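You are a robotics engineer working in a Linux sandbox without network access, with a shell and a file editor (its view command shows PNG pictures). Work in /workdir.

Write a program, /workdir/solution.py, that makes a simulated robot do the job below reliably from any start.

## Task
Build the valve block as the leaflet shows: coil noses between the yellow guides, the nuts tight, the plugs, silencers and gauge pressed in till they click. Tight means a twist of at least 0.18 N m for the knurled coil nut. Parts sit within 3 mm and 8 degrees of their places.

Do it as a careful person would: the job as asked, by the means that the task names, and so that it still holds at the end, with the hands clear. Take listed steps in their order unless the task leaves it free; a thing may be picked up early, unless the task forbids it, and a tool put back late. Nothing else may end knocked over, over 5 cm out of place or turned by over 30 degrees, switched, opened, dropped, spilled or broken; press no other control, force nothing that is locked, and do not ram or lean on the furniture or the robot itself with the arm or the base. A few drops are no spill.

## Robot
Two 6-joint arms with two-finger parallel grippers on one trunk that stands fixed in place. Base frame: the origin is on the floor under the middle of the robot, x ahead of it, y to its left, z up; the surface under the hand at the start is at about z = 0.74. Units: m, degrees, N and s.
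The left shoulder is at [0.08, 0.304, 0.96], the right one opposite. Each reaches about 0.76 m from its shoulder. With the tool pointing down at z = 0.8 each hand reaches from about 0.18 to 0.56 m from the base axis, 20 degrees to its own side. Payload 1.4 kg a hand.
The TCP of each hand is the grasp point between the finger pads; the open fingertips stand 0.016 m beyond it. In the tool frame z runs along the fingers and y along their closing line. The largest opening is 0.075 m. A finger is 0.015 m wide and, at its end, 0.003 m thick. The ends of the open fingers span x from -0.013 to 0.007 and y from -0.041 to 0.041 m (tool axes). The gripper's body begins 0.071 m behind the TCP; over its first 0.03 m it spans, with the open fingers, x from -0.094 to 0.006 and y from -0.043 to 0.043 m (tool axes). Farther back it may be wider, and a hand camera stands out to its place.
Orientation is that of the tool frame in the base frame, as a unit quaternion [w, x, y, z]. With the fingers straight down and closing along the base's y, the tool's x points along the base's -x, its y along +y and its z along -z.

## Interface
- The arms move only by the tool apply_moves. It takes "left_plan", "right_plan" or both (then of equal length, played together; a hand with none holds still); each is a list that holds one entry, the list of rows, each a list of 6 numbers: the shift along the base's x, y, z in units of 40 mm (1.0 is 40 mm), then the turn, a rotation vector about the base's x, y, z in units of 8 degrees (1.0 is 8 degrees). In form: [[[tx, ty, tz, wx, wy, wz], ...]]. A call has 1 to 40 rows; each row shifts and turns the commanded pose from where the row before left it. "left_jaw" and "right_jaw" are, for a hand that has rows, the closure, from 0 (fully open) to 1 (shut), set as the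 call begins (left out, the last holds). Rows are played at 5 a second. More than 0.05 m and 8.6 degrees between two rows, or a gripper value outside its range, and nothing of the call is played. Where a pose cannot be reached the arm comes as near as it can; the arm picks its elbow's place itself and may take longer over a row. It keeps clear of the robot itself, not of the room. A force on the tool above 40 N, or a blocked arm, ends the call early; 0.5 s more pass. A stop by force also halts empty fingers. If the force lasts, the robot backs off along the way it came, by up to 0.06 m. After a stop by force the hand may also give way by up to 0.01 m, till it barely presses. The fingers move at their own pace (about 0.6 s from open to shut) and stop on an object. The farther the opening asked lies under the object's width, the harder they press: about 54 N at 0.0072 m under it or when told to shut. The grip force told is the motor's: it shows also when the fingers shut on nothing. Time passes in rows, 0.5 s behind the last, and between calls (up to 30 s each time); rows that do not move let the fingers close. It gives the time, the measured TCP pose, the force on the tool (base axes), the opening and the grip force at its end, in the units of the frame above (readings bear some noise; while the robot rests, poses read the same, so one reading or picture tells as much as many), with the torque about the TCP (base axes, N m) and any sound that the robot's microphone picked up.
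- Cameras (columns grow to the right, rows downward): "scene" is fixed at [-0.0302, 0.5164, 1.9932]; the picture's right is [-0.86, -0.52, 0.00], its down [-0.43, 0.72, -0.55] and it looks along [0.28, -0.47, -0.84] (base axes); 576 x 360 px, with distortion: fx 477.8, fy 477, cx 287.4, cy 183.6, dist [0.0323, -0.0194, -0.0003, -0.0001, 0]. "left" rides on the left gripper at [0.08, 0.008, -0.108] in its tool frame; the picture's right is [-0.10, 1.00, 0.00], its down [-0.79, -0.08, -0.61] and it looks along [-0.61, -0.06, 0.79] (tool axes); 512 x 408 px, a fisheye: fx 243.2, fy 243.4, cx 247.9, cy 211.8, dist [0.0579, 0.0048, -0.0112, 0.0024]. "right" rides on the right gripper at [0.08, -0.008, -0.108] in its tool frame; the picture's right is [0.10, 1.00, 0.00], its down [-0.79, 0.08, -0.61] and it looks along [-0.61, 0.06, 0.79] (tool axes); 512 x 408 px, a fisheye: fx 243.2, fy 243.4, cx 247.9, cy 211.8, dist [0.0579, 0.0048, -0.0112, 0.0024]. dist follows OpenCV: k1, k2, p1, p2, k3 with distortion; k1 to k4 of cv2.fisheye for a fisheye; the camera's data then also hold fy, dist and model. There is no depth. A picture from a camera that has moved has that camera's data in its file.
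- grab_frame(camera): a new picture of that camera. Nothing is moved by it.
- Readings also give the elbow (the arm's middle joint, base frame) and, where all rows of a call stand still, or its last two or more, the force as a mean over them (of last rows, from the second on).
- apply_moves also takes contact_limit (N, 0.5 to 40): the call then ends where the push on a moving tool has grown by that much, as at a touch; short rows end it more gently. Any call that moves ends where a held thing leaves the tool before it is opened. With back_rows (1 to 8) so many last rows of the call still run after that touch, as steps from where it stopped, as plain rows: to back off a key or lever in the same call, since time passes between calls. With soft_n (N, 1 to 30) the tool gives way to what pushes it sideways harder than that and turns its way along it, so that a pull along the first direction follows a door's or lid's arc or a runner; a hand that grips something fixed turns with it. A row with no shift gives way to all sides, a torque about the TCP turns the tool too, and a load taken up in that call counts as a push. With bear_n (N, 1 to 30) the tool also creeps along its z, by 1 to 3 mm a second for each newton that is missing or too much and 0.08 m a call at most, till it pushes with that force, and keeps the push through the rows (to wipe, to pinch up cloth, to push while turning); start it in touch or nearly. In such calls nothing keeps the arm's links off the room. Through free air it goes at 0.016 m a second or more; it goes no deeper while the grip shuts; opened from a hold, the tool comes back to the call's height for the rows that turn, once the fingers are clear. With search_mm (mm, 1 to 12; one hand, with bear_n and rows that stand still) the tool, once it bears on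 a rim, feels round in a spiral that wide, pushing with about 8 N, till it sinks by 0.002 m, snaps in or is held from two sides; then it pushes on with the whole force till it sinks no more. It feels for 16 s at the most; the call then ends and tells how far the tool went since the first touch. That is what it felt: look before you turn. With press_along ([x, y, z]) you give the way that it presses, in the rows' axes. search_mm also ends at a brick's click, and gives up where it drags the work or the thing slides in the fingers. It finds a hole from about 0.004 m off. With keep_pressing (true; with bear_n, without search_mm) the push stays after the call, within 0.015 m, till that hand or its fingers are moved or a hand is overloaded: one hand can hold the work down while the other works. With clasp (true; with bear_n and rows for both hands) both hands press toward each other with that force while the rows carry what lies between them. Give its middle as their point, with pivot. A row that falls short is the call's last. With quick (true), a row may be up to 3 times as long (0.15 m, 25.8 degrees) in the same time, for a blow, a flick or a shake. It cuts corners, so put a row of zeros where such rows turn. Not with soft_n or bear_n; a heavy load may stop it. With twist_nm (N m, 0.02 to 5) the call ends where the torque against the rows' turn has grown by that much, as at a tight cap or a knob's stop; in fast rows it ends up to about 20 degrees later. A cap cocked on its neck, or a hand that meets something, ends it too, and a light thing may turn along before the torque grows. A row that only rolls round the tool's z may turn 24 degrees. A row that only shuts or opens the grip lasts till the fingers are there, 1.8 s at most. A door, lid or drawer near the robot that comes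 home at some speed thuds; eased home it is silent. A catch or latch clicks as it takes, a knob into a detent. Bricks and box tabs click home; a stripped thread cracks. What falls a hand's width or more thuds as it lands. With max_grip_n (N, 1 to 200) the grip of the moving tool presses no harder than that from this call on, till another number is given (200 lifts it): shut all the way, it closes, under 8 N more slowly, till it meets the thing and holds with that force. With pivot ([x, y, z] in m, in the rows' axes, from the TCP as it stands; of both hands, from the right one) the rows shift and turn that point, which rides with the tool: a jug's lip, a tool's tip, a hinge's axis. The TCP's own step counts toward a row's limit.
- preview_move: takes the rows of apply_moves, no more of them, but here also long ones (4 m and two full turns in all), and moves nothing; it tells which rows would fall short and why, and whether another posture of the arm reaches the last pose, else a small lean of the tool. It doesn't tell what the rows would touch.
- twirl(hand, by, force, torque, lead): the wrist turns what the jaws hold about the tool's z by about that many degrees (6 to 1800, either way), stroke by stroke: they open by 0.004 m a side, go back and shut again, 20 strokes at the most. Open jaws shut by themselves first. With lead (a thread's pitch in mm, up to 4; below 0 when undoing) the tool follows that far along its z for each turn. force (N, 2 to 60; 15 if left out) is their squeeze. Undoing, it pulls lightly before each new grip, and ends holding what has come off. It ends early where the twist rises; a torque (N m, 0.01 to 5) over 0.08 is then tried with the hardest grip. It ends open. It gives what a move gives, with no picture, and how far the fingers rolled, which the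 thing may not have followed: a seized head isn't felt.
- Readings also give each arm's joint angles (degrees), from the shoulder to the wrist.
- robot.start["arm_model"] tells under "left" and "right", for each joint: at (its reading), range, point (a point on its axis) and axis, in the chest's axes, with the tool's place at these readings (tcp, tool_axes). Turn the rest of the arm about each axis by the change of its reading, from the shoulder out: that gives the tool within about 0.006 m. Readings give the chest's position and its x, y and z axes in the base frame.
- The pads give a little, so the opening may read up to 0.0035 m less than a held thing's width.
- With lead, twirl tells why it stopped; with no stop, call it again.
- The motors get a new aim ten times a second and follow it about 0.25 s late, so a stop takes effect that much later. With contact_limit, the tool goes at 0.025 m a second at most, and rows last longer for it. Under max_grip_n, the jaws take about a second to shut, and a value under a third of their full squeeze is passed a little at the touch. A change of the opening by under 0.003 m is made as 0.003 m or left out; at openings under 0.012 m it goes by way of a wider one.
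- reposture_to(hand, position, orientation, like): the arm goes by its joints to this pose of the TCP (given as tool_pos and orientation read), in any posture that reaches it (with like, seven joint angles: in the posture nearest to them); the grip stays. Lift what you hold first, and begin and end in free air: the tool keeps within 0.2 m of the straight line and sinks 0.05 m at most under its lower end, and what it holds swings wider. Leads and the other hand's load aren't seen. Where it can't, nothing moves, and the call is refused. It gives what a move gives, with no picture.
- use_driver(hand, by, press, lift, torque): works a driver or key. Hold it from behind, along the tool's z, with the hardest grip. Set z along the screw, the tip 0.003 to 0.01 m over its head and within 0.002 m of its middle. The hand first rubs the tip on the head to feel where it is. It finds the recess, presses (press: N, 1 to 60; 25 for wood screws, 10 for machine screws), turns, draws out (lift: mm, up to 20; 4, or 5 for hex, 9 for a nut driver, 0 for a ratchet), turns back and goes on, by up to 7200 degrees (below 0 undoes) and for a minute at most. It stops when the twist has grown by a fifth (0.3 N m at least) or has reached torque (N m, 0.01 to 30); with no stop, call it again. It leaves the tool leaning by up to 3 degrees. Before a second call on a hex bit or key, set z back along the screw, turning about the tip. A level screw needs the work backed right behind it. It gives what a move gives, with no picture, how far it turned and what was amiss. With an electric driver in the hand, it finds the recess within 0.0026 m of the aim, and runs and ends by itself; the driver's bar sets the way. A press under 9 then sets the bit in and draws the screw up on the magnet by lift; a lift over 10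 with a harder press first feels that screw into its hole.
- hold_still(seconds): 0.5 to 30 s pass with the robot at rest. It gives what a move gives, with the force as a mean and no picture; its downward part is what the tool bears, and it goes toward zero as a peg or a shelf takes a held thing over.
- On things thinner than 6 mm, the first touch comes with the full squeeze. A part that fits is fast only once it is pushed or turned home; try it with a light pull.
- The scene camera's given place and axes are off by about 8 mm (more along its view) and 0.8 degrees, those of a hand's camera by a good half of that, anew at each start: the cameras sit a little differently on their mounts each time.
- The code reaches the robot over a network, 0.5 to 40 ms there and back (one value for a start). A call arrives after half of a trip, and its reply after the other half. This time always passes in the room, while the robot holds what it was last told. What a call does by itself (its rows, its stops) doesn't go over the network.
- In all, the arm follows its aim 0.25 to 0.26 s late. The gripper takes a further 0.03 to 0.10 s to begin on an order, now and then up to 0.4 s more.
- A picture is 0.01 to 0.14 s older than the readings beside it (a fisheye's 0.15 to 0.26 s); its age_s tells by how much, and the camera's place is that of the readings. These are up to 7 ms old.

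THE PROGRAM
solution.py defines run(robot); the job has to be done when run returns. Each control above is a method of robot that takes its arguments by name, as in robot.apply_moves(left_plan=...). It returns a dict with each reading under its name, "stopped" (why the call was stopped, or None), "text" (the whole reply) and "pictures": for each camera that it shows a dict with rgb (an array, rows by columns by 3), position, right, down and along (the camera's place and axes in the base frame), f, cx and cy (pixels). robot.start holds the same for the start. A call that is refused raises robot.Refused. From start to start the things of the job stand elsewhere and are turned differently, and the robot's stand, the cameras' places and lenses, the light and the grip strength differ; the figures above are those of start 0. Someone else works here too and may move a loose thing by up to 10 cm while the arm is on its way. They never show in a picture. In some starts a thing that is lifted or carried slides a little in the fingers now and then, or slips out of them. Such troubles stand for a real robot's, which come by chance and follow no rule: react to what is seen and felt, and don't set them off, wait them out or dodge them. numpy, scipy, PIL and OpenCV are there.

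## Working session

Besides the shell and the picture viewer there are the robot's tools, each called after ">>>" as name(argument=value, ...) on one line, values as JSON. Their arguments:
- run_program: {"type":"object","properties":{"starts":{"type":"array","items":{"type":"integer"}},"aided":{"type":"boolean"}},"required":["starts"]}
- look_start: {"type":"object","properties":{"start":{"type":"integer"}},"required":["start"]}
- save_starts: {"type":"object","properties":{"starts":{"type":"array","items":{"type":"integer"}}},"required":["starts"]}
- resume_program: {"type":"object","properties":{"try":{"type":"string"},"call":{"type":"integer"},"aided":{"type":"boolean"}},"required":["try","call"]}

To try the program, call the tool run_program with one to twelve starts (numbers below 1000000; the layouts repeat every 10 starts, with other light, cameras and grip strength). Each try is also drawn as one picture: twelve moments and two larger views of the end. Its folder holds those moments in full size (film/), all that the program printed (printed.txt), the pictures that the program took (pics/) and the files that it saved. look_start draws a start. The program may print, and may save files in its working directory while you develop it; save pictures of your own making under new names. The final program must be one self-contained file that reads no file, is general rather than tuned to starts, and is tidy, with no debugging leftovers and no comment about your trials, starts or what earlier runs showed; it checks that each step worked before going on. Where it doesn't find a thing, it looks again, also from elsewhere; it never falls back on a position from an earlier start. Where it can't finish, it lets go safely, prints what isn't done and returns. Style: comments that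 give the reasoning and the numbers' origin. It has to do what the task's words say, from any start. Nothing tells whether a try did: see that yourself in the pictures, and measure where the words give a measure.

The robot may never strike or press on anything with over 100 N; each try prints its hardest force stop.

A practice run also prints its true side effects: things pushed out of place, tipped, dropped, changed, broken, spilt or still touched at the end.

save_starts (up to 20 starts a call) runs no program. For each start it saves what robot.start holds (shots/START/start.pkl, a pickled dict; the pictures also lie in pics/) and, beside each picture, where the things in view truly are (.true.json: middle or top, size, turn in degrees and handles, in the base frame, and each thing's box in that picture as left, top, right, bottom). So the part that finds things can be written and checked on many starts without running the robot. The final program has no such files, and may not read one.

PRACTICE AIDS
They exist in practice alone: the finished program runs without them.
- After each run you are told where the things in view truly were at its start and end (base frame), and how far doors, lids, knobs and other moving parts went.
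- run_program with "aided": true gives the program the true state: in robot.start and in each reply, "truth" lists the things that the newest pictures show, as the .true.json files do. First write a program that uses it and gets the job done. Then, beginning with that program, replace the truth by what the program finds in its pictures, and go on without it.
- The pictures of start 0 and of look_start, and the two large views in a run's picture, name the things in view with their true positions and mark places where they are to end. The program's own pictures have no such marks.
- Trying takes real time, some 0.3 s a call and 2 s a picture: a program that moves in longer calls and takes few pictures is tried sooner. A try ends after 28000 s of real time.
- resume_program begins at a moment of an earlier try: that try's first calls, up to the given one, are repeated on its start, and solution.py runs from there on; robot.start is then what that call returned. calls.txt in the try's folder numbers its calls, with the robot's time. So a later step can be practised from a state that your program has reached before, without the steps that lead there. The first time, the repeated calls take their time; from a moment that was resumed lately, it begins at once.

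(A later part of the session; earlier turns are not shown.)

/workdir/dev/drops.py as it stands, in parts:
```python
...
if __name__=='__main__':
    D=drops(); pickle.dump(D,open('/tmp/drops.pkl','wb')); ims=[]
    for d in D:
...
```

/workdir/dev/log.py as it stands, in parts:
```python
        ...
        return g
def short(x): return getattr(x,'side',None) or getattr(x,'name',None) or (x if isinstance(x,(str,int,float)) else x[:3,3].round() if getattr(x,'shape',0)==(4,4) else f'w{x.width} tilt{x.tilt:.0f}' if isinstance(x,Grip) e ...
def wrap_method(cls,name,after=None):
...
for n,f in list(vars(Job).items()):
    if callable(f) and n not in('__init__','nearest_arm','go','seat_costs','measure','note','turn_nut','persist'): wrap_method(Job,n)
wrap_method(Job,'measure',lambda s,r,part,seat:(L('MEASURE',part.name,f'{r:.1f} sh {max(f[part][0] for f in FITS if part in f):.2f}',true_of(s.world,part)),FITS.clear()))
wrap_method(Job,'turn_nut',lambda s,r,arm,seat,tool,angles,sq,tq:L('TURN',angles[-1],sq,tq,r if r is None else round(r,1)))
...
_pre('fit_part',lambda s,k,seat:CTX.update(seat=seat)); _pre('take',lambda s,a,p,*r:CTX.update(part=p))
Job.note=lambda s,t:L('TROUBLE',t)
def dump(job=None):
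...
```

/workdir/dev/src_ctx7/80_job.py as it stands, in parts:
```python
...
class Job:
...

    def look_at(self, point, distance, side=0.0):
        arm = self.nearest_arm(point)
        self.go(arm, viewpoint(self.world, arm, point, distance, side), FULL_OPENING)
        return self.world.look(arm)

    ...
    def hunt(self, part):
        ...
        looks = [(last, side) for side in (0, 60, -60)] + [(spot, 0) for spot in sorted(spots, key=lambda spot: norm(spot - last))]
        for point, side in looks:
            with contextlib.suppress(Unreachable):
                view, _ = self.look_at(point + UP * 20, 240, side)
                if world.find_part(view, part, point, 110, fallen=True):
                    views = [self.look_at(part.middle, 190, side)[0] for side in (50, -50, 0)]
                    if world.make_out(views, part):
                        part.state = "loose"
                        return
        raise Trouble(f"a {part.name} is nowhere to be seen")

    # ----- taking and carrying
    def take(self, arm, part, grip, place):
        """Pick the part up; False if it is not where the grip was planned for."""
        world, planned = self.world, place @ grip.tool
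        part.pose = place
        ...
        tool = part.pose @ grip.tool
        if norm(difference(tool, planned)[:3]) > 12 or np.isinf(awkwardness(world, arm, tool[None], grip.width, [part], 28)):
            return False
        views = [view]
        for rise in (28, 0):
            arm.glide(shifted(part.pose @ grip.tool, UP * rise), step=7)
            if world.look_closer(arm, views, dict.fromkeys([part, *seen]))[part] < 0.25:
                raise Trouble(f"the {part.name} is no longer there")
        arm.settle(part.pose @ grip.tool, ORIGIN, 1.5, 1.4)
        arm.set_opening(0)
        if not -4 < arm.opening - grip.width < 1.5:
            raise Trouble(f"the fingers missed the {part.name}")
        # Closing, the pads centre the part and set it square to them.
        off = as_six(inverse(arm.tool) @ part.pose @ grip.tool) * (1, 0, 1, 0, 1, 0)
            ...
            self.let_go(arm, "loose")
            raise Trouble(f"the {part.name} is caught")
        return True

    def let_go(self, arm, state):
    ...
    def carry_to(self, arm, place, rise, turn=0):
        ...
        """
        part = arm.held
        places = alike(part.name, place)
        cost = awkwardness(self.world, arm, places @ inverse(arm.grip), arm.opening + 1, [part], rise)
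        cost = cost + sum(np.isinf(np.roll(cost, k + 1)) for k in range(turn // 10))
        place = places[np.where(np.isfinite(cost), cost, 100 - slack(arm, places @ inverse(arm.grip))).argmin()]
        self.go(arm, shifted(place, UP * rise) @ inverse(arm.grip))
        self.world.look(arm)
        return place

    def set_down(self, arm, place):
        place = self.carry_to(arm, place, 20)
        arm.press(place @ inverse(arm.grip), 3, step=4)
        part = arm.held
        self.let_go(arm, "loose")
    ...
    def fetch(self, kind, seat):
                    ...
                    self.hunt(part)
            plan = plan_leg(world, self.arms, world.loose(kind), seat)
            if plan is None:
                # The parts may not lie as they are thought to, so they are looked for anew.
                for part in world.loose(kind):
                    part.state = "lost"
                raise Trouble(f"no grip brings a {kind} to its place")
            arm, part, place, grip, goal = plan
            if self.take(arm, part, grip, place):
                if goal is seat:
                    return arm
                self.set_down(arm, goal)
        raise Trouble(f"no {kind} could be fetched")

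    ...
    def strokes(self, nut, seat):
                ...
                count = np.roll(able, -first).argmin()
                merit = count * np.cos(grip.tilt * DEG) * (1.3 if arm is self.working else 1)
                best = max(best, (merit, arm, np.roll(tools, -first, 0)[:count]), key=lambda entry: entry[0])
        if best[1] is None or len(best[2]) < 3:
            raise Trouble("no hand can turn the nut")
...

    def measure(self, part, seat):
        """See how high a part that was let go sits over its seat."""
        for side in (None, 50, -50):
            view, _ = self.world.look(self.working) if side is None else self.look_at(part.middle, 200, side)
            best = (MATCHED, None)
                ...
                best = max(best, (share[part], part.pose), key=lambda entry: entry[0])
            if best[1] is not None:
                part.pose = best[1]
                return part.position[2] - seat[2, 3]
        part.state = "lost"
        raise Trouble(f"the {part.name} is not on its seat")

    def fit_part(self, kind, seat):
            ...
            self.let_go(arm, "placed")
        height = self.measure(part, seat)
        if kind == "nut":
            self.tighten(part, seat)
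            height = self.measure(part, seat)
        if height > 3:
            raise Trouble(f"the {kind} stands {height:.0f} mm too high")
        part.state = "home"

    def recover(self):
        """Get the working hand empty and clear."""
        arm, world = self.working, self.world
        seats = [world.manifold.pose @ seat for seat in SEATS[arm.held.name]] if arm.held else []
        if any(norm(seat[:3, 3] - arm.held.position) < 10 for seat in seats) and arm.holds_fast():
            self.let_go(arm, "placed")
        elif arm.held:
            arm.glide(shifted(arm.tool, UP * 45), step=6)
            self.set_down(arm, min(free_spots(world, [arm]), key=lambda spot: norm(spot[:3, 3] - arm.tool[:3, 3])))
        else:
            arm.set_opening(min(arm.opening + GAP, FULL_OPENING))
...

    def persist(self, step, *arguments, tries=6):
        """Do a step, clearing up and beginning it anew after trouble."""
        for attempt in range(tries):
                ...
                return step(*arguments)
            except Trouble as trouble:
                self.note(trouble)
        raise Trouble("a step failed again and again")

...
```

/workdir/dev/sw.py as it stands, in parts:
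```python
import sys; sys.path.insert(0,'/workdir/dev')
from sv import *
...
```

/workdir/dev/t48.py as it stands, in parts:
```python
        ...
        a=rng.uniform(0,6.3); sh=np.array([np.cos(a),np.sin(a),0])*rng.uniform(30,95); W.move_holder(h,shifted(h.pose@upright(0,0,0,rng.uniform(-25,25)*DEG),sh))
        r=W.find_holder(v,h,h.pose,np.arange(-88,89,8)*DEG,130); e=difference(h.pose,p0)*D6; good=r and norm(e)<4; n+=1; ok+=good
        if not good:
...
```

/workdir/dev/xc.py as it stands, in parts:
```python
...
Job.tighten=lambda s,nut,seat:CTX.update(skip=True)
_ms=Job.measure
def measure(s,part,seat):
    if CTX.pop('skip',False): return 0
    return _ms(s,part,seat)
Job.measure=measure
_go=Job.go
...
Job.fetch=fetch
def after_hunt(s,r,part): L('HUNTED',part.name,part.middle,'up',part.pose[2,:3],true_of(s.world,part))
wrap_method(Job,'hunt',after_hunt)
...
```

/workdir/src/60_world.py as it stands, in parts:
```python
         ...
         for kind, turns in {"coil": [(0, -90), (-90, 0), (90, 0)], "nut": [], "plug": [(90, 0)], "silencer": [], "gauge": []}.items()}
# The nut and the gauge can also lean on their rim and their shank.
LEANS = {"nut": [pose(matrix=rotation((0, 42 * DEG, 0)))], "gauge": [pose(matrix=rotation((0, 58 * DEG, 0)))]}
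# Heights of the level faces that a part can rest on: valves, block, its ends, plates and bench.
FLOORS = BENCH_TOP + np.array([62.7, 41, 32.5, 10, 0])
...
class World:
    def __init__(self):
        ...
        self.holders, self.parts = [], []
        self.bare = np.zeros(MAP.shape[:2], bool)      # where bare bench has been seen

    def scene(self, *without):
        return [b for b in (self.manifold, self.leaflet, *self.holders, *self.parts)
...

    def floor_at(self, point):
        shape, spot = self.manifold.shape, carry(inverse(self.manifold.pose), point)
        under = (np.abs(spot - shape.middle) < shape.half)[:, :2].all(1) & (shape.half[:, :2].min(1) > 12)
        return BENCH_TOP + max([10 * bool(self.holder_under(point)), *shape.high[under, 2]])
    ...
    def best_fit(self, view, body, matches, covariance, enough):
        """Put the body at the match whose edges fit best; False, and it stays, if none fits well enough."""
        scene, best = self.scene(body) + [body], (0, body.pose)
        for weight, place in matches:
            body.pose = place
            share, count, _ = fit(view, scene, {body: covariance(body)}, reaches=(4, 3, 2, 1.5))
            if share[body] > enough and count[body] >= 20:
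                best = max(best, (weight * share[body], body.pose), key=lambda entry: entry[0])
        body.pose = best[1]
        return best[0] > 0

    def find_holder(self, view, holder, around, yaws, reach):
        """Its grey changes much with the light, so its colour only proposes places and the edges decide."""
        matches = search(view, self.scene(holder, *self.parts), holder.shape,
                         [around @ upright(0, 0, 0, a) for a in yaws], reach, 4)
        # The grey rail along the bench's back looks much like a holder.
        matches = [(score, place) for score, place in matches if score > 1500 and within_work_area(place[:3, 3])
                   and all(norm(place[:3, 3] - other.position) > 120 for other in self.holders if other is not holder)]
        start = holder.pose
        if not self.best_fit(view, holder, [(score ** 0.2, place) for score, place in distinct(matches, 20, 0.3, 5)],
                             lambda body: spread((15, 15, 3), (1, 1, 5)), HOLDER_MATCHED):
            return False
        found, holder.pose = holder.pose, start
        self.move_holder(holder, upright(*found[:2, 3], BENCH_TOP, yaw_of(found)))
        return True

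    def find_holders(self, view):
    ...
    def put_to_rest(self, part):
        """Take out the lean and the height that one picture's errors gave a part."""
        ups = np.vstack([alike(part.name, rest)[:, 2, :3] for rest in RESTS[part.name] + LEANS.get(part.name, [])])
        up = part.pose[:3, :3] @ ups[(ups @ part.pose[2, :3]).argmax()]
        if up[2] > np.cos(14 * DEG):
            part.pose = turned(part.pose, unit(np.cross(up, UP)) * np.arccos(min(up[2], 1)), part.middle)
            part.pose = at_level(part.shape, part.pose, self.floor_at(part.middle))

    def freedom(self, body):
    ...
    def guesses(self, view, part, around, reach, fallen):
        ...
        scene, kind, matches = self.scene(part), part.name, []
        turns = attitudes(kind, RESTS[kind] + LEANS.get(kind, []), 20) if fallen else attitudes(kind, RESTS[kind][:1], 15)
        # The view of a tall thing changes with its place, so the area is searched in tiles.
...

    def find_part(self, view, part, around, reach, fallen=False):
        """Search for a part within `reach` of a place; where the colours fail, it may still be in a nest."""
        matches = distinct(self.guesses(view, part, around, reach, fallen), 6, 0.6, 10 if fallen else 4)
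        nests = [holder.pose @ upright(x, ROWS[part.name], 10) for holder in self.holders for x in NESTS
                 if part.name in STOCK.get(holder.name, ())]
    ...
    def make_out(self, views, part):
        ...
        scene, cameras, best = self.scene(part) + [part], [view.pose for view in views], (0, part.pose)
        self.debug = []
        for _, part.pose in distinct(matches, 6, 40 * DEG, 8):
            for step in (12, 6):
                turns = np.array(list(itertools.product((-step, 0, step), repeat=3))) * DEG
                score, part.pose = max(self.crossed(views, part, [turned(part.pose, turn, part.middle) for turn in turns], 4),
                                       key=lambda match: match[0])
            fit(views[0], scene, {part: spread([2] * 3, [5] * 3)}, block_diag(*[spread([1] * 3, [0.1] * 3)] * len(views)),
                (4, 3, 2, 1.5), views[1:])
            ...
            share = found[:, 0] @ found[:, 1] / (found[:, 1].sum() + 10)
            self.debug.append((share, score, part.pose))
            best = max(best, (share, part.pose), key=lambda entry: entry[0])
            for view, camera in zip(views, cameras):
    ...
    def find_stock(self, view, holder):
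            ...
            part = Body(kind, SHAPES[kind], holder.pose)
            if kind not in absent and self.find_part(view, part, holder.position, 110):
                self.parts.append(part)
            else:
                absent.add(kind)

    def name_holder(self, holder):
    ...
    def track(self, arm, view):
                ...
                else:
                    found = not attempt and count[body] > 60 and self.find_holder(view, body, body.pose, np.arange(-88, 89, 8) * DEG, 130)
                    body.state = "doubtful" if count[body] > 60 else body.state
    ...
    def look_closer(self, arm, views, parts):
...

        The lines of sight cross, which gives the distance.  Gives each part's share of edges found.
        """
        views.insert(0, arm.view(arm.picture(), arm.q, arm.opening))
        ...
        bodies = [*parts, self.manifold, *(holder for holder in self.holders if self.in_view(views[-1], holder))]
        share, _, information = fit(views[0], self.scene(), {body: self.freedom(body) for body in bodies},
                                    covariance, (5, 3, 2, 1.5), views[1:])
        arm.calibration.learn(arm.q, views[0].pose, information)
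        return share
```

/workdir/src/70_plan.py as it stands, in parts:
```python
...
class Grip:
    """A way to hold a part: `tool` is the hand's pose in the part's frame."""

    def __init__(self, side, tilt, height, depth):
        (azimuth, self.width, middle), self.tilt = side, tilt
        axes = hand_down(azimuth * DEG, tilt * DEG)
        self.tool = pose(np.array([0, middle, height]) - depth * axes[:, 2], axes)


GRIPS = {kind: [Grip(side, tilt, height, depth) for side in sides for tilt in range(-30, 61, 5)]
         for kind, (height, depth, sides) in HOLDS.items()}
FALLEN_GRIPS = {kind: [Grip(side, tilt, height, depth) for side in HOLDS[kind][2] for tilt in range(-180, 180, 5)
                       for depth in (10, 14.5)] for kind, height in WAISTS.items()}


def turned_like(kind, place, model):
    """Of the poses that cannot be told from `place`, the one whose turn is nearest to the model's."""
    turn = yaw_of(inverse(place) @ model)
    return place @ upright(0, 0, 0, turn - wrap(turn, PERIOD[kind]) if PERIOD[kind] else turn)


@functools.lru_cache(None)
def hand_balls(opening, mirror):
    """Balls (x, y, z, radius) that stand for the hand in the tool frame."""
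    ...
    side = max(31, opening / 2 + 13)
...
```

```bash
cd /workdir; cp -r src dev/src_ctx8; cat > /tmp/e1.py <<'EOF'
import sys; sys.path.insert(0,'/workdir/dev')
from ed import sub
W='src/60_world.py'
sub(W,
'''# The nut and the gauge can also lean on their rim and their shank.
LEANS = {"nut": [pose(matrix=rotation((0, 42 * DEG, 0)))], "gauge": [pose(matrix=rotation((0, 58 * DEG, 0)))]}
''','',
'''        self.bare = np.zeros(MAP.shape[:2], bool)      # where bare bench has been seen
''','''        self.bare = np.zeros(MAP.shape[:2], bool)      # where bare bench has been seen
        self.mishaps = []                              # the hand's poses where something went wrong
''',
'''    def floor_at(self, point):
        shape, spot = self.manifold.shape, carry(inverse(self.manifold.pose), point)
''','''    def on_manifold(self, part):
        return (np.abs(carry(inverse(self.manifold.pose), part.middle)[:2]) < self.manifold.shape.half[0, :2]).all()

    def crowded(self, part):
        """Whether a part may be resting on or against something other than the bench."""
        return any(body.shape.clearance(carry(inverse(body.pose), [part.middle]))[0] < part.shape.bound + 12
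                   for body in self.scene(part))

    def floor_at(self, point):
        shape, spot = self.manifold.shape, carry(inverse(self.manifold.pose), point)
''',
'''        """Put the body at the match whose edges fit best; False, and it stays, if none fits well enough."""
        scene, best = self.scene(body) + [body], (0, body.pose)
        for weight, place in matches:
            body.pose = place
            share, count, _ = fit(view, scene, {body: covariance(body)}, reaches=(4, 3, 2, 1.5))
            if share[body] > enough and count[body] >= 20:
                best = max(best, (weight * share[body], body.pose), key=lambda entry: entry[0])
        body.pose = best[1]
        return best[0] > 0
''','''        """The match, refined, at which the body's edges fit best; None if none fits well enough."""
        scene, best = self.scene(body) + [body], (0, None)
        start = {thing: thing.pose for thing in (body, *self.riders(body))}
        for weight, place in matches:
            for thing in start:
                thing.pose = place @ inverse(start[body]) @ start[thing]
            share, count, _ = fit(view, scene, {body: covariance(body)}, reaches=(4, 3, 2, 1.5))
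            if share[body] > enough and count[body] >= 20:
                best = max(best, (weight * share[body], body.pose), key=lambda entry: entry[0])
        for thing, place in start.items():
            thing.pose = place
        return best[1]
''',
'''        start = holder.pose
        if not self.best_fit(view, holder, [(score ** 0.2, place) for score, place in distinct(matches, 20, 0.3, 5)],
                             lambda body: spread((15, 15, 3), (1, 1, 5)), HOLDER_MATCHED):
            return False
        found, holder.pose = holder.pose, start
        self.move_holder(holder, upright(*found[:2, 3], BENCH_TOP, yaw_of(found)))
        return True
''','''        found = self.best_fit(view, holder, [(score ** 0.2, place) for score, place in distinct(matches, 20, 0.3, 5)],
                              lambda body: spread((15, 15, 3), (1, 1, 5)), HOLDER_MATCHED)
        if found is not None:
            self.move_holder(holder, upright(*found[:2, 3], BENCH_TOP, yaw_of(found)))
        return found is not None
''',
'''        """Take out the lean and the height that one picture's errors gave a part."""
        ups = np.vstack([alike(part.name, rest)[:, 2, :3] for rest in RESTS[part.name] + LEANS.get(part.name, [])])
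        up = part.pose[:3, :3] @ ups[(ups @ part.pose[2, :3]).argmax()]
        if up[2] > np.cos(14 * DEG):
            part.pose = turned(part.pose, unit(np.cross(up, UP)) * np.arccos(min(up[2], 1)), part.middle)
            part.pose = at_level(part.shape, part.pose, self.floor_at(part.middle))
''','''        """Take out the lean and the height that the pictures' errors gave a part, unless they may be real."""
        ups = np.vstack([alike(part.name, rest)[:, 2, :3] for rest in RESTS[part.name]])
        up = part.pose[:3, :3] @ ups[(ups @ part.pose[2, :3]).argmax()]
        straight = turned(part.pose, unit(np.cross(up, UP)) * np.arccos(min(up[2], 1)) * (up[2] > np.cos(14 * DEG)), part.middle)
        level = at_level(part.shape, straight, self.floor_at(part.middle))
        if abs(level[2, 3] - straight[2, 3]) < 3.5 or not self.crowded(part):
            part.pose = level
''',
'''attitudes(kind, RESTS[kind] + LEANS.get(kind, []), 20) if fallen''','''attitudes(kind, RESTS[kind], 20) if fallen''',
'''    def find_part(self, view, part, around, reach, fallen=False):
        """Search for a part within `reach` of a place; where the colours fail, it may still be in a nest."""
        matches = distinct(self.guesses(view, part, around, reach, fallen), 6, 0.6, 10 if fallen else 4)
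''','''    def suspects(self, view, part, around):
        """The two likeliest places of a lost part's middle; a true match scores over its radius times its height."""
        shape = part.shape
        spots = [(score, pose(carry(place, UP * shape.height / 2))) for score, place in self.guesses(view, part, around, 110, True)]
        return [spot[:3, 3] for score, spot in distinct(spots, 25, 1, 2) if score > shape.radius * shape.height]

    def find_part(self, view, part, around, reach):
        """The pose of a standing part within `reach` of a place; where the colours fail, it may still be in a nest."""
        matches = distinct(self.guesses(view, part, around, reach, False), 6, 0.6, 4)
''',
'''        self.debug = []
''','',
'''            self.debug.append((share, score, part.pose))
''','',
'''                score, part.pose = max(self.crossed(views, part, [turned(part.pose, turn, part.middle) for turn in turns], 4),
                                       key=lambda match: match[0])
''','''                _, part.pose = max(self.crossed(views, part, [turned(part.pose, turn, part.middle) for turn in turns], 4),
                                   key=lambda match: match[0])
''',
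'''            if kind not in absent and self.find_part(view, part, holder.position, 110):
                self.parts.append(part)
            else:
                absent.add(kind)
''','''            part.pose = None if kind in absent else self.find_part(view, part, holder.position, 110)
            if part.pose is None:
                absent.add(kind)
            else:
                self.parts.append(part)
''',
'''        The lines of sight cross, which gives the distance.  Gives each part's share of edges found.
''','''        The lines of sight cross, which gives the distance.  Gives the parts that ought to show and do not.
''',
'''        share, _, information = fit(views[0], self.scene(), {body: self.freedom(body) for body in bodies},
                                    covariance, (5, 3, 2, 1.5), views[1:])
        arm.calibration.learn(arm.q, views[0].pose, information)
        return share
''','''        share, count, information = fit(views[0], self.scene(), {body: self.freedom(body) for body in bodies},
                                        covariance, (5, 3, 2, 1.5), views[1:])
        arm.calibration.learn(arm.q, views[0].pose, information)
        return [part for part in parts if share[part] < 0.25 and count[part] >= 20]
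''')
EOF
python3 /tmp/e1.py; cd dev; export OMP_NUM_THREADS=1; (python3 t48.py 0 > /tmp/a0.txt 2>&1 & python3 t48.py 1 > /tmp/a1.txt 2>&1; wait); cat /tmp/a0.txt /tmp/a1.txt | cut -c1-200
```

```text
20 | 260 | fit | False | [-41. -37.   0.  -0.   0.  25.] | 46564 off0/0 0.51 | 30724 off31/-88 0.18 | 30389 off34/88 0.11 | 26878 off9/24 0.06 | 23599 off6/-24 0.06
23 | 244 | fit | False | [73. 42.  0. -0.  0. 14.] | 40485 off0/0 0.55 | 23414 off16/-24 0.13 | 22814 off20/24 0.14 | 22469 off34/-88 0.19 | 22297 off34/88 0.18
23 | 269 | fit | False | [  5.  87.   0.   0.  -0. -22.] | 47010 off0/0 0.50 | 33338 off30/-88 0.19 | 32797 off30/88 0.15 | 31790 off12/-24 0.11 | 31528 off16/24 0.06
23 | 291 | fit | False | [-21.  34.   0.   0.  -0.  -2.] | 53628 off0/0 0.51 | 31307 off8/-24 0.08 | 30864 off9/24 0.09 | 27534 off8/-48 0.11 | 26924 off30/88 0.13
26 | 107 | sol | False | [28. 87.  0.  0.  0. -7.] | 42410 off0/0 0.46 | 19695 off9/24 0.06 | 15928 off0/-24 0.14 | 13631 off8/48 0.06 | 10789 off6/-64 0.14
26 | 218 | fit | False | [ 57. -18.   0.  -0.   0.  13.] | 39591 off0/0 0.71 | 21654 off6/-64 0.12 | 20697 off9/-24 0.12 | 19359 off34/88 0.25 | 18583 off9/24 0.10
23 29
21 | 221 | fit | False | [ 75. -17.   0.  -0.  -0.   2.] | 48982 off0/0 0.66 | 24359 off4/-24 0.11 | 23956 off9/24 0.08 | 23116 off8/-56 0.10 | 20708 off32/88 0.26
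21 | 249 | fit | False | [-7. 40.  0. -0. -0. 23.] | 42366 off0/0 0.44 | 30733 off32/88 0.10 | 30691 off30/-88 0.26 | 29561 off16/-24 0.06 | 28325 off14/24 0.07
29 | 32 | sol | True | [ 16. -28.   0.  -0.   0. -90.] | 42647 off0/0 0.48 | 20045 off18/-24 0.14 | 18380 off4/24 0.14 | 15131 off13/-48 0.14 | 15074 off29/-88 0.57
28 31
```

```bash
cd /workdir; cat > /tmp/e2.py <<'EOF'
import sys; sys.path.insert(0,'/workdir/dev')
from ed import sub
W='src/60_world.py'
sub(W,
'''        """Its grey changes much with the light, so its colour only proposes places and the edges decide."""
''','''        """Its grey changes much with the light, so its colour only proposes places and the edges decide.

        A holder that was moved is searched for nearby, where the best colour match is the right one.
        """
        count, enough = (1, 0.35) if holder.name in STOCK else (5, HOLDER_MATCHED)
''',
'''distinct(matches, 20, 0.3, 5)],
                              lambda body: spread((15, 15, 3), (1, 1, 5)), HOLDER_MATCHED)''','''distinct(matches, 20, 0.3, count)],
                              lambda body: spread((15, 15, 3), (1, 1, 5)), enough)''',
'np.arange(-88, 89, 8) * DEG, 130)','np.arange(-88, 89, 4) * DEG, 130)')
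EOF
python3 /tmp/e2.py; cd dev; sed -i 's/r=W.find_holder(v,h,h.pose,np.arange(-88,89,8)\*DEG,130)/v.pose=shifted(v.pose,rng.normal(size=3)*(2,2,4)); r=W.find_holder(v,h,h.pose,np.arange(-88,89,4)*DEG,130)/; s/good=r and norm(e)<4/good=r and norm(e)<10/' t48.py; export OMP_NUM_THREADS=1; (python3 t48.py 0 > /tmp/a0.txt 2>&1 & python3 t48.py 1 > /tmp/a1.txt 2>&1; wait); cat /tmp/a0.txt /tmp/a1.txt | cut -c1-200
```

```text
20 | 260 | fit | False | [73. 42.  0. -0.  0. 14.] | 46988 off0/0 0.33 | 31596 off37/88 0.13 | 31295 off34/-88 0.15 | 27970 off9/24 0.08 | 25065 off6/-24 0.05
28 29
21 | 273 | fit | False | [72.  3.  0. -0. -0. 11.] | 41690 off0/0 0.54 | 25971 off20/-24 0.12 | 24685 off34/-88 0.17 | 24164 off36/88 0.12 | 22920 off20/-48 0.12
30 31
```

```bash
cd /workdir; cat > /tmp/e3.py <<'EOF'
import sys; sys.path.insert(0,'/workdir/dev')
from ed import sub
P='src/70_plan.py'
sub(P,
'''    """A way to hold a part: `tool` is the hand's pose in the part's frame."""

    def __init__(self, side, tilt, height, depth):
        (azimuth, self.width, middle), self.tilt = side, tilt
        axes = hand_down(azimuth * DEG, tilt * DEG)
        self.tool = pose(np.array([0, middle, height]) - depth * axes[:, 2], axes)


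GRIPS = {kind: [Grip(side, tilt, height, depth) for side in sides for tilt in range(-30, 61, 5)]
         for kind, (height, depth, sides) in HOLDS.items()}
FALLEN_GRIPS = {kind: [Grip(side, tilt, height, depth) for side in HOLDS[kind][2] for tilt in range(-180, 180, 5)
                       for depth in (10, 14.5)] for kind, height in WAISTS.items()}
''','''    """A way to hold a part: `tool` is the hand's pose in the part's frame.

    The pads close along the y axis of `line`, a pose at the grip point, and `tilt` turns the hand
    about that axis.  In a rough grip the part may swing round, so its width there is only a guess.
    """

    def __init__(self, line, width, tilt, depth, rough=False):
        self.tool = line @ pose(matrix=hand_down(0, tilt * DEG)) @ pose(-UP * depth)
        self.width, self.tilt, self.rough = width, tilt, rough


def side_grips(kind, height, tilts, depths):
    return [Grip(upright(0, middle, height, azimuth * DEG), width, tilt, depth)
            for azimuth, width, middle in HOLDS[kind][2] for tilt in tilts for depth in depths]


def rough_grips(kind):
    """Grips from every direction, each centred on the part's extent along its closing line."""
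    shape, waist, grips = SHAPES[kind], UP * WAISTS[kind], []
    for azimuth, slant in itertools.product(np.arange(0, PERIOD[kind] or 1e-3, 30 * DEG), range(-90, 91, 30)):
        turn = rotation(UP * azimuth) @ rotation((slant * DEG, 0, 0))
        low, high = -shape.depth(turn[:, 1]), shape.depth(-turn[:, 1])
        line = pose(waist + turn[:, 1] * ((low + high) / 2 - waist @ turn[:, 1]), turn)
        grips += [Grip(line, round(high - low), tilt, depth, True) for tilt in range(-180, 180, 15) for depth in (10, 14.5)]
    return grips


GRIPS = {kind: side_grips(kind, height, range(-30, 61, 5), [depth]) for kind, (height, depth, _) in HOLDS.items()}
FALLEN_GRIPS = {kind: side_grips(kind, height, range(-180, 180, 5), (10, 14.5)) for kind, height in WAISTS.items()}
''',
'''def awkwardness(world, arm, tools, width, without, height):
''','''def mishaps_near(world, tools):
    """How often something went wrong with the hand at, or straight above, each of these poses."""
    count = np.zeros(len(tools))
    for mishap in world.mishaps:
        alike_turn = np.einsum("nij,ij->n", tools[:, :3, :3], mishap[:3, :3]) > 1 + 2 * np.cos(18 * DEG)
        count += alike_turn & (norm(tools[:, :2, 3] - mishap[:2, 3]) < 15)
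    return count


def awkwardness(world, arm, tools, width, without, height):
''',
'''6 * DEG / np.minimum(margin[able], 20 * DEG), np.inf)
    return cost
''','''6 * DEG / np.minimum(margin[able], 20 * DEG), np.inf)
    return cost + 2 * mishaps_near(world, tools)
''',
'''    fallen = [part for part in parts if not stands(part.pose)]
    parts, kind = fallen or parts, parts[0].name
    grips = GRIPS[kind] + FALLEN_GRIPS[kind] * bool(fallen)
''','''    if not parts:
        return None
    kind, fallen = parts[0].name, not stands(parts[0].pose)
    grips = GRIPS[kind] + FALLEN_GRIPS[kind] * fallen
''',
'RESTS[kind][1:] * bool(fallen), 30)','RESTS[kind][1:] * fallen, 30)',
'''def load_balls(arm):
''','''def plan_rescue(world, arms, parts):
    """Like `plan_leg`, but any grip will do, and the part only goes to the bare bench, where it can be dealt with."""
    kind = parts[0].name
    for grips in (GRIPS[kind] + FALLEN_GRIPS[kind], rough_grips(kind)):
        taking = np.array([[grip_costs(world, arm, part, part.pose, grips) for arm in arms] for part in parts])
        if np.isfinite(taking.min()):
            p, a, way_round, g = np.unravel_index(taking.argmin(), taking.shape)
            return arms[a], parts[p], alike(kind, parts[p].pose)[way_round], grips[g], None
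    return None


def load_balls(arm):
''',
'''def viewpoint(world, arm, point, distance, side=0.0):
    """A hand pose that shows the point above the fingers, as steeply as the arm can, from about that side."""
''','''def viewpoint(world, arm, point, distance, side, slope):
    """A hand pose that shows the point above the fingers, as near to this side and tilt (degrees) as the arm can."""
''',
'np.abs(choices[:, 1] - 5) / 15','np.abs(choices[:, 1] - slope) / 15',
'''    balls += [[(x, y, -75, 13) for x in (-82, -56, -30, -3) for y in (-side, 0, side)],
''','''    balls += [[(x, y, z, 13) for x in (-82, -56, -30, -3) for y, z in ((-side, -75), (0, -75), (side, -75), (-31, -93), (31, -93))],
''')
J='src/80_job.py'
sub(J,
'''    def look_at(self, point, distance, side=0.0):
        arm = self.nearest_arm(point)
        self.go(arm, viewpoint(self.world, arm, point, distance, side), FULL_OPENING)
''','''    def look_at(self, point, distance, side=0, slope=5):
        arm = self.nearest_arm(point)
        self.go(arm, viewpoint(self.world, arm, point, distance, side, slope), FULL_OPENING)
''',
'''        for point, side in looks:
            with contextlib.suppress(Unreachable):
                view, _ = self.look_at(point + UP * 20, 240, side)
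                if world.find_part(view, part, point, 110, fallen=True):
                    views = [self.look_at(part.middle, 190, side)[0] for side in (50, -50, 0)]
                    if world.make_out(views, part):
                        part.state = "loose"
                        return
        raise Trouble(f"a {part.name} is nowhere to be seen")
''','''        tried, start = [], part.pose
        for point, side in looks:
            with contextlib.suppress(Unreachable):
                for middle in world.suspects(self.look_at(point + UP * 20, 240, side)[0], part, point):
                    if sum(norm(middle - other) < 20 for other in tried) < 2:
                        tried.append(middle)
                        if self.examine(part, middle):
                            return
        part.pose = start
        raise Trouble(f"a {part.name} is nowhere to be seen")

    def examine(self, part, middle):
        """Look closely at a place from three sides; True if the lost part is there."""
        views = [self.look_at(middle, 190, side, slope)[0] for side, slope in ((50, 30), (-50, 30), (0, 5))]
        part.pose = pose(middle - UP * part.shape.height / 2)
        if self.world.make_out(views, part) > 0.5:
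            part.state = "loose"
            self.world.put_to_rest(part)
        return part.state == "loose"
''',
'''        """Pick the part up; False if it is not where the grip was planned for."""
''','''        """Pick the part up with a grip that was planned for it at this place."""
''',
'''            return False
        if part not in seen:
            part.state = "lost"
            return False
''','''            raise Trouble("a holder has been moved")
        if part not in seen:
            part.state = "lost"
            raise Trouble(f"the {part.name} is not where it was")
''',
'''[part], 28)):
            return False
''','''[part], 28)):
            raise Trouble(f"the {part.name} needs another grip")
''',
'''            if world.look_closer(arm, views, dict.fromkeys([part, *seen]))[part] < 0.25:
''','''            if part in world.look_closer(arm, views, seen):
''',
'''        if not -4 < arm.opening - grip.width < 1.5:
            raise Trouble(f"the fingers missed the {part.name}")
''','''        if not (10 < arm.opening < grip.width + 4 if grip.rough else -4 < arm.opening - grip.width < 1.5):
            raise Trouble(f"the fingers missed the {part.name}")
''',
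'''            raise Trouble(f"the {part.name} is caught")
        return True
''','''            raise Trouble(f"the {part.name} is caught")
''',
'''        part = arm.held
        self.let_go(arm, "loose")
        self.world.put_to_rest(part)
''','''        part = arm.held
        self.let_go(arm, "loose")
        part.pose = at_level(part.shape, part.pose, BENCH_TOP)

    def set_aside(self, arm):
        """Put the held part on the bare bench, lying as it is held; how it comes to rest has to be seen afterwards."""
        part = arm.held
        places = np.array([at_level(part.shape, spot @ upright(0, 0, 0, a * DEG) @ pose(matrix=part.pose[:3, :3]), BENCH_TOP + rise)
                           for rise in (0, 6) for spot in free_spots(self.world, [arm]) for a in range(0, 360, 15)])
        cost = awkwardness(self.world, arm, places @ inverse(arm.grip), arm.opening + 1, [part], 20)
        self.set_down(arm, places[(cost + np.linspace(0, 3, len(cost))).argmin()])
        part.state = "lost"
''',
'''            plan = plan_leg(world, self.arms, world.loose(kind), seat)
            if plan is None:
                # The parts may not lie as they are thought to, so they are looked for anew.
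                for part in world.loose(kind):
                    part.state = "lost"
                raise Trouble(f"no grip brings a {kind} to its place")
            arm, part, place, grip, goal = plan
            if self.take(arm, part, grip, place):
                if goal is seat:
                    return arm
                self.set_down(arm, goal)
''','''            # A part that fell on the manifold is in the way and comes first; elsewhere, fallen ones come last.
            parts = [part for part in world.loose(kind) if world.on_manifold(part)] or world.loose(kind)
            fallen = [part for part in parts if not stands(part.pose)]
            plan = (plan_leg(world, self.arms, [part for part in parts if part not in fallen], seat)
                    or plan_leg(world, self.arms, [part for part in fallen if not world.crowded(part)], seat)
                    or plan_rescue(world, self.arms, fallen or parts))
            if plan is None:
                # The parts may not lie as they are thought to, so they are looked for anew.
                for part in parts:
                    part.state = "lost"
                raise Trouble(f"no grip brings a {kind} to its place")
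            arm, part, place, grip, goal = plan
            self.take(arm, part, grip, place)
            if goal is seat:
                return arm
            if goal is None:
                self.set_aside(arm)
            else:
                self.set_down(arm, goal)
                part.state = "lost" if part in fallen else "loose"
''',
'''                merit = count * np.cos(grip.tilt * DEG) * (1.3 if arm is self.working else 1)
                best = max(best, (merit, arm, np.roll(tools, -first, 0)[:count]), key=lambda entry: entry[0])
''','''                stroke = np.roll(tools, -first, 0)[:count]
                merit = count * np.cos(grip.tilt * DEG) * (1.3 if arm is self.working else 1)
                best = max(best, (merit / (1 + mishaps_near(self.world, stroke).max()), arm, stroke), key=lambda entry: entry[0])
''',
'''        """See how high a part that was let go sits over its seat."""
        for side in (None, 50, -50):
''','''        """Check that a part that was let go sits on its seat, and no more than this high over it."""
        for side in (None, 50, -50):
''',
'def measure(self, part, seat):','def check_seat(self, part, seat, highest):',
'''            if best[1] is not None:
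                part.pose = best[1]
                return part.position[2] - seat[2, 3]
        part.state = "lost"
''','''            part.pose = seat if best[1] is None else best[1]
            if best[1] is not None and part.position[2] - seat[2, 3] < highest:
                return
        part.state = "lost"
''',
'''        height = self.measure(part, seat)
        if kind == "nut":
            self.tighten(part, seat)
            height = self.measure(part, seat)
        if height > 3:
            raise Trouble(f"the {kind} stands {height:.0f} mm too high")
        part.state = "home"
''','''        if kind == "nut":
            self.check_seat(part, seat, ENTRY[kind][0] + 3)
            self.tighten(part, seat)
        self.check_seat(part, seat, 3)
        part.state = "home"
''',
'''            self.set_down(arm, min(free_spots(world, [arm]), key=lambda spot: norm(spot[:3, 3] - arm.tool[:3, 3])))
''','''            self.set_aside(arm)
''',
'''    def persist(self, step, *arguments, tries=6):
''','''    def persist(self, step, *arguments, tries=12):
''',
'''            except Trouble as trouble:
                self.note(trouble)
''','''            # A fit to a poor picture may also fail in its arithmetic.
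            except (Trouble, ValueError, cv2.error) as trouble:
                self.note(trouble)
                self.world.mishaps += [self.working.tool] if self.working else []
''')
EOF
python3 /tmp/e3.py; cd dev; export OMP_NUM_THREADS=1; grep -h "TROUBLE" ../runs/01[3-7]_*/log.txt | sed -E 's/^[^]]*\] TROUBLE //; s/[0-9.]+/N/g' | cut -c1-90 | sort | uniq -c | sort -rn | head -30;  (python3 t43.py 10 11 12 13 14 > /tmp/a0.txt 2>&1 & python3 t43.py 15 16 17 18 19 > /tmp/a1.txt 2>&1; wait); cat /tmp/a0.txt /tmp/a1.txt | cut -c1-330
```

```text
     21 dropped on purpose
     14 no grip brings a plug to its place
     10 a step failed again and again
      8 no grip brings a coil to its place
      6 a coil is nowhere to be seen
      5 the nut does not go in
      5 the fingers missed the plug
      5 the coil does not go in
      5 no grip brings a nut to its place
      4 no nut could be fetched
      4 no grip brings a silencer to its place
      3 the nut is no longer there
      3 the fingers missed the nut
      3 the fingers missed the coil
      2 the plug is caught
      2 the plug does not click
      2 the part slipped out of the fingers
      2 stopped in row N (left hand): the held thing left the tool; the commanded pose is now the 
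      1 the plug is no longer there
      1 the coil does not go down
      1 a silencer is nowhere to be seen
10 co:r35 co:r40 co:r50 nu:r-5[r32@10] nu:r-15[r33@15] nu:r-25[r30@0] pl:r10 pl:r10 pl:r5 si:r20 si:r20 ga:r15 14 2
11 co:l45>(300,110,0)l25 co:l45>(300,110,0)l15 co:l45>(300,110,0)l10 nu:l-5[l19@25] nu:l0[l29@10] nu:l0[l30@0] pl:l40 pl:l40 pl:r-5>(290,0,0)l20 si:l35 si:l45 ga:r25 22 4
12 co:r50 co:l50w co:l40w nu:r25[r31@0] nu:l-20[r33@15] nu:r30[r32@10] pl:r5 pl:r5 pl:r5 si:r20 si:r15 ga:r15 16 2
13 co:l30>(290,110,0)l25 co:l50>(390,10,0)l15 co:l50>(390,10,0)l15 nu:l-10[l18@30] nu:l-5[l29@10] nu:l0[l30@5] pl:r40 pl:l40 pl:r-5>(280,0,0)l25 si:l35 si:l50 ga:r25 21 4
14 co:l45 co:l40 co:l50 nu:l40[r11@45] nu:l40[r15@40] nu:l-5>(280,0,0)r-5[r20@25] pl:r35 pl:r25 pl:r15 si:r25 si:r25 ga:r50>(280,0,0)l45 16 4
15 co:l45 co:l40 co:l35 nu:l45[l12@50] nu:l35[r13@40] nu:l30[r18@30] pl:r45 pl:r30 pl:r20 si:r5 si:r5 ga:r0>(280,0,0)l50 14 2
16 co:l20w>(310,0,0)r10 co:r50w co:l50 nu:r35[r31@5] nu:l30[r33@20] nu:r35[r32@10] pl:r10 pl:r5 pl:r5 si:r10 si:r5 ga:r15 26 3
Traceback (most recent call last):
  File "/workdir/dev/t43.py", line 20, in <module>
    J=load(s); W=J.world; t0=time.time(); out=[]; worst=0
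  File "/workdir/dev/t43.py", line 5, in load
    bare,B,A=pickle.load(open(f'/tmp/w{n}.pkl','rb')); W=World(); W.bare=bare
                         ~~~~^^^^^^^^^^^^^^^^^^^^^^^
FileNotFoundError: [Errno 2] No such file or directory: '/tmp/w17.pkl'
```

```bash
cd /workdir; cat > /tmp/e4.py <<'EOF'
import sys; sys.path.insert(0,'/workdir/dev')
from ed import sub
W='src/60_world.py'
sub(W,'''    def crowded(self, part):
''','''    def at_seat(self, part):
        return any(norm(carry(self.manifold.pose, seat[:3, 3]) - part.position) < 10 for seat in SEATS[part.name])

    def crowded(self, part):
''')
J='src/80_job.py'
sub(J,'''            self.let_go(arm, "loose")
            raise Trouble(f"the {part.name} is caught")
''','''            self.let_go(arm, "placed" if world.at_seat(part) else "loose")
            raise Trouble(f"the {part.name} is caught")
        if world.on_manifold(part):
            arm.glide(shifted(start, UP * 50), step=5)      # clear of a stem
''',
'''        arm, world = self.working, self.world
        seats = [world.manifold.pose @ seat for seat in SEATS[arm.held.name]] if arm.held else []
        if any(norm(seat[:3, 3] - arm.held.position) < 10 for seat in seats) and arm.holds_fast():
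''','''        arm = self.working
        if arm.held and self.world.at_seat(arm.held) and arm.holds_fast():
''')
EOF
python3 /tmp/e4.py; cd dev; ls /tmp/w*.pkl; cat > t49.py <<'EOF'
from t43 import *
import drops as DR
D=pickle.load(open('/tmp/drops.pkl','rb'))
for d in D[int(sys.argv[1])::2]:
    k=d['kind']; lay=int(d['name'][1])
    if lay>6: continue
    J=load(10+lay); W=DR.world_of(d['close'][-1]); W.bare=J.world.bare; C=W.manifold.pose@inverse(J.world.manifold.pose)
    for a in J.arms: a.calibration.local=C@a.calibration.local
    part=Body(k,SHAPES[k],pose(d['centre']-UP*SHAPES[k].height/2+np.random.normal(size=3)*4),'lost'); W.parts=[p for p in W.parts if norm(p.middle-d['centre'])>10]+[part]
    t0=time.time(); sh=W.make_out([DR.view_of(s) for s in d['close'][:3]],part); part.state='loose'; p0=part.pose; W.put_to_rest(part); t1=time.time()
    seat=W.manifold.pose@SEATS[k][0]; cr=W.crowded(part); how='leg'
    plan=plan_leg(W,J.arms,[part],seat) if stands(part.pose) or not cr else None
    if plan is None: how='rescue'; plan=plan_rescue(W,J.arms,[part])
    txt='NONE'
    if plan:
        a,_,place,g,goal=plan; t=place@g.tool; txt=f"{how} {a.side[0]} w{g.width} {'ROUGH' if g.rough else ''} tilt {np.arccos(-t[2,2])/DEG:.0f} cost {awkwardness(W,a,t[None],g.width,[part],28)[0]:.1f} {'seat' if goal is seat else ''}"
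    print(d['name'],f"sh {sh:.2f} tilt {d['tilt']} got {lean_of(part.pose)/DEG:.0f} dz {part.pose[2,3]-p0[2,3]:.1f} {'crowded' if cr else ''} |",txt,f'{t1-t0:.0f}s {time.time()-t1:.0f}s',flush=True)
EOF
export OMP_NUM_THREADS=1; (timeout 560 python3 t49.py 0 > /tmp/a0.txt 2>&1 & timeout 560 python3 t49.py 1 > /tmp/a1.txt 2>&1; wait); cat /tmp/a0.txt /tmp/a1.txt | cut -c1-150
```

```text
/tmp/w10.pkl
/tmp/w11.pkl
/tmp/w12.pkl
/tmp/w13.pkl
/tmp/w14.pkl
/tmp/w15.pkl
/tmp/w16.pkl
/tmp/w18.pkl
/tmp/w19.pkl
20co0 sh 0.77 tilt 90 got 90 dz -0.9 crowded | rescue l w42.5  tilt 40 cost 1.3  27s 0s
20co2 sh 0.87 tilt 26 got 26 dz 1.1 crowded | rescue l w42.5  tilt 50 cost 0.9  20s 0s
20nu1 sh 0.87 tilt 180 got 180 dz -2.7  | leg r w25.6  tilt 40 cost 3.1  4s 23s
20pl1 sh 0.57 tilt 88 got 88 dz 0.9 crowded | rescue r w33 ROUGH tilt 8 cost 1.1  6s 0s
20si0 sh 0.58 tilt 90 got 90 dz -1.1  | leg r w15.6  tilt 10 cost 1.6  5s 21s
20ga0 sh 0.53 tilt 93 got 90 dz -4.8  | leg r w39.4  tilt 45 cost 1.1 seat 10s 5s
/workdir/dev/t49.py:16: RuntimeWarning: invalid value encountered in arccos
  a,_,place,g,goal=plan; t=place@g.tool; txt=f"{how} {a.side[0]} w{g.width} {'ROUGH' if g.rough else ''} tilt {np.arccos(-t[2,2])/DEG:.0f} cost {awkwa
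21co1 sh 0.80 tilt 91 got 90 dz -3.6 crowded | rescue l w30 ROUGH tilt nan cost 0.9  22s 1s
21nu0 sh 0.86 tilt 180 got 180 dz -2.7  | leg l w25.6  tilt 40 cost 3.1  4s 18s
21nu2 sh 0.82 tilt 20 got 19 dz 0.0 crowded | rescue l w25.6  tilt 14 cost 0.9  4s 3s
21pl1 sh 0.78 tilt 27 got 28 dz -3.2 crowded | rescue r w15.4  tilt 3 cost 0.9  8s 0s
21si0 sh 0.73 tilt 99 got 99 dz 0.0 crowded | rescue r w15.6  tilt 2 cost 0.9  5s 1s
21ga0 sh 0.77 tilt 57 got 60 dz -2.2 crowded | rescue r w39.4  tilt 21 cost 1.2  11s 0s
23co1 sh 0.82 tilt 13 got 14 dz 0.0 crowded | leg l w42.5  tilt 41 cost 1.8 seat 32s 0s
23nu0 sh 0.84 tilt 0 got 0 dz -1.2 crowded | leg l w25.6  tilt 20 cost 2.8 seat 4s 0s
23nu2 sh 0.76 tilt 0 got 0 dz -1.9 crowded | leg l w25.6  tilt 20 cost 2.8 seat 4s 0s
23pl1 sh 0.75 tilt 0 got 0 dz -0.9 crowded | leg r w21  tilt 45 cost 0.9 seat 6s 0s
23si0 sh 0.75 tilt 108 got 109 dz -2.9 crowded | rescue r w15.6  tilt 21 cost 1.2  4s 0s
23ga0 sh 0.84 tilt 0 got 3 dz 0.0 crowded | leg r w39.4  tilt 22 cost 0.8 seat 6s 1s
24co1 sh 0.76 tilt 0 got 0 dz 1.0  | leg l w24  tilt 40 cost 1.2 seat 26s 0s
24nu1 sh 0.69 tilt 90 got 90 dz -1.3 crowded | rescue l w25.6  tilt 5 cost 1.9  4s 0s
24pl0 sh 0.69 tilt 100 got 90 dz -2.4 crowded | rescue r w21  tilt 20 cost 1.8  7s 0s
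24pl2 sh 0.62 tilt 180 got 180 dz 3.3 crowded | rescue r w21  tilt 35 cost 1.4  9s 0s
24si1 sh 0.65 tilt 90 got 90 dz -1.5 crowded | rescue r w44 ROUGH tilt 45 cost 3.7  8s 0s
26co0 sh 0.83 tilt 20 got 21 dz 0.0 crowded | rescue l w42.5  tilt 11 cost 2.5  22s 0s
26co2 sh 0.89 tilt 12 got 11 dz 0.0 crowded | leg l w24  tilt 56 cost 1.8  31s 4s
26nu2 sh 0.77 tilt 28 got 25 dz -1.0 crowded | rescue l w25.6  tilt 30 cost 1.1  4s 1s
26pl1 sh 0.77 tilt 90 got 90 dz -2.6  | leg r w21  tilt 45 cost 4.1  7s 11s
26si0 sh 0.85 tilt 90 got 90 dz -2.7 crowded | rescue r w15.6  tilt 14 cost 2.5  6s 0s
26ga0 sh 0.84 tilt 0 got 0 dz 0.4 crowded | leg r w39.4  tilt 15 cost 0.8 seat 7s 1s
20co1 sh 0.82 tilt 0 got 0 dz 0.9 crowded | leg r w24  tilt 30 cost 5.0 seat 28s 4s
20nu0 sh 0.69 tilt 0 got 0 dz -0.3 crowded | leg r w25.6  tilt 15 cost 2.3 seat 4s 1s
20pl0 sh 0.68 tilt 0 got 0 dz -0.6 crowded | rescue r w21  tilt 55 cost 1.7  7s 2s
20pl2 sh 0.71 tilt 90 got 92 dz 0.5 crowded | rescue r w21  tilt 24 cost 2.5  7s 0s
20si1 sh 0.62 tilt 0 got 0 dz -1.7 crowded | leg r w15.6  tilt 20 cost 0.9 seat 5s 1s
21co0 sh 0.85 tilt 0 got 0 dz 0.7 crowded | leg l w24  tilt 20 cost 1.2  21s 3s
21co2 sh 0.89 tilt 0 got 0 dz 1.2 crowded | leg l w24  tilt 30 cost 1.1  23s 4s
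21nu1 sh 0.90 tilt 27 got 26 dz -3.5 crowded | rescue l w25.6  tilt 16 cost 0.9  4s 1s
21pl0 sh 0.75 tilt 180 got 180 dz 1.7  | leg r w15.4  tilt 40 cost 1.2  7s 13s
21pl2 sh 0.70 tilt 105 got 103 dz 0.0 crowded | rescue r w21  tilt 17 cost 3.2  7s 0s
21si1 sh 0.83 tilt 0 got 0 dz -0.9 crowded | leg l w15.6  tilt 40 cost 1.8 seat 4s 1s
23co0 sh 0.83 tilt 0 got 0 dz -0.1 crowded | leg l w24  tilt 20 cost 1.2  22s 3s
23co2 sh 0.78 tilt 90 got 90 dz -0.5 crowded | rescue l w42.5  tilt 25 cost 1.3  26s 0s
23nu1 sh 0.86 tilt 180 got 180 dz -2.5 crowded | rescue l w25.6  tilt 5 cost 1.5  4s 2s
/workdir/dev/t49.py:16: RuntimeWarning: invalid value encountered in arccos
  a,_,place,g,goal=plan; t=place@g.tool; txt=f"{how} {a.side[0]} w{g.width} {'ROUGH' if g.rough else ''} tilt {np.arccos(-t[2,2])/DEG:.0f} cost {awkwa
23pl0 sh 0.64 tilt 180 got 180 dz 2.7 crowded | rescue r w15.4  tilt nan cost 1.0  7s 0s
23pl2 sh 0.72 tilt 90 got 89 dz 0.0 crowded | rescue r w15.4  tilt 9 cost 0.8  7s 0s
23si1 sh 0.57 tilt 90 got 90 dz -1.6  | leg r w15.6  tilt 35 cost 2.5  5s 19s
24co0 sh 0.82 tilt 0 got 0 dz 1.3 crowded | leg l w24  tilt 45 cost 1.8 seat 20s 0s
24nu0 sh 0.87 tilt 0 got 0 dz -1.9 crowded | leg l w25.6  tilt 40 cost 4.8 seat 3s 1s
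24nu2 sh 0.59 tilt 90 got 90 dz -0.7 crowded | rescue l w25.6  tilt 55 cost 3.6  4s 0s
24pl1 sh 0.68 tilt 106 got 103 dz 0.0 crowded | rescue r w15.4  tilt 18 cost 0.9  7s 0s
24si0 sh 0.72 tilt 90 got 90 dz -1.7 crowded | rescue r w15.6  tilt 11 cost 2.7  5s 0s
24ga0 sh 0.53 tilt 90 got 90 dz -0.0 crowded | rescue r w39.4  tilt 11 cost 1.6  8s 0s
26co1 sh 0.82 tilt 0 got 0 dz 0.2 crowded | leg r w42.5  tilt 50 cost 1.6 seat 24s 3s
26nu1 sh 0.93 tilt 19 got 18 dz 0.0 crowded | rescue l w25.6  tilt 18 cost 0.8  4s 1s
26pl0 sh 0.74 tilt 90 got 90 dz -1.1 crowded | rescue r w29 ROUGH tilt 0 cost 2.0  7s 1s
26pl2 sh 0.81 tilt 90 got 90 dz -3.0  | leg r w21  tilt 40 cost 2.0 seat 7s 11s
26si1 sh 0.62 tilt 90 got 90 dz -1.4 crowded | rescue r w15.6  tilt 15 cost 1.6  5s 0s
```

```bash
cd /workdir; cat > /tmp/e5.py <<'EOF'
import sys; sys.path.insert(0,'/workdir/dev')
from ed import sub
sub('dev/log.py',"'measure','note'","'check_seat','note'",
"""wrap_method(Job,'measure',lambda s,r,part,seat:(L('MEASURE',part.name,f'{r:.1f} sh""","""wrap_method(Job,'check_seat',lambda s,r,part,seat,h:(L('MEASURE',part.name,f'{part.position[2]-seat[2,3]:.1f} sh""",
"Job.note=lambda s,t:L('TROUBLE',t)","""Job.note=lambda s,t:L('TROUBLE',t,'' if isinstance(t,Trouble) else traceback.format_exc())
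wrap_method(Job,'hunt',lambda s,r,part:L('HUNTED',part.name,part.middle,'up',part.pose[2,:3],true_of(s.world,part)))
wrap_method(World,'make_out',lambda s,r,views,part:L('MAKEOUT',f'{r:.2f}',part.middle,'up',part.pose[2,:3],true_of(s,part)))
wrap_method(World,'find_holder',lambda s,r,view,h,*a:L('FINDHOLDER',h.name,r,h.position))""",
"f'w{x.width} tilt{x.tilt:.0f}'","f'w{x.width} tilt{x.tilt:.0f}'+' ROUGH'*x.rough")
s=open('/workdir/dev/xc.py').read()
s=s[:s.index('def after_hunt')].replace('''_ms=Job.measure
def measure(s,part,seat):
    if CTX.pop('skip',False): return 0
    return _ms(s,part,seat)
Job.measure=measure''','''_ms=Job.check_seat
def check_seat(s,part,seat,h):
    if CTX.pop('skip',False): return 0
    return _ms(s,part,seat,h)
Job.check_seat=check_seat''')
open('/workdir/dev/xc.py','w').write(s)
EOF
python3 /tmp/e5.py; python3 dev/build.py log.py xc.py x8.py; python3 -c "import ast;ast.parse(open('solution.py').read())"; python3 -m pyflakes solution.py 2>/dev/null | head
```

```text
2251 lines
```

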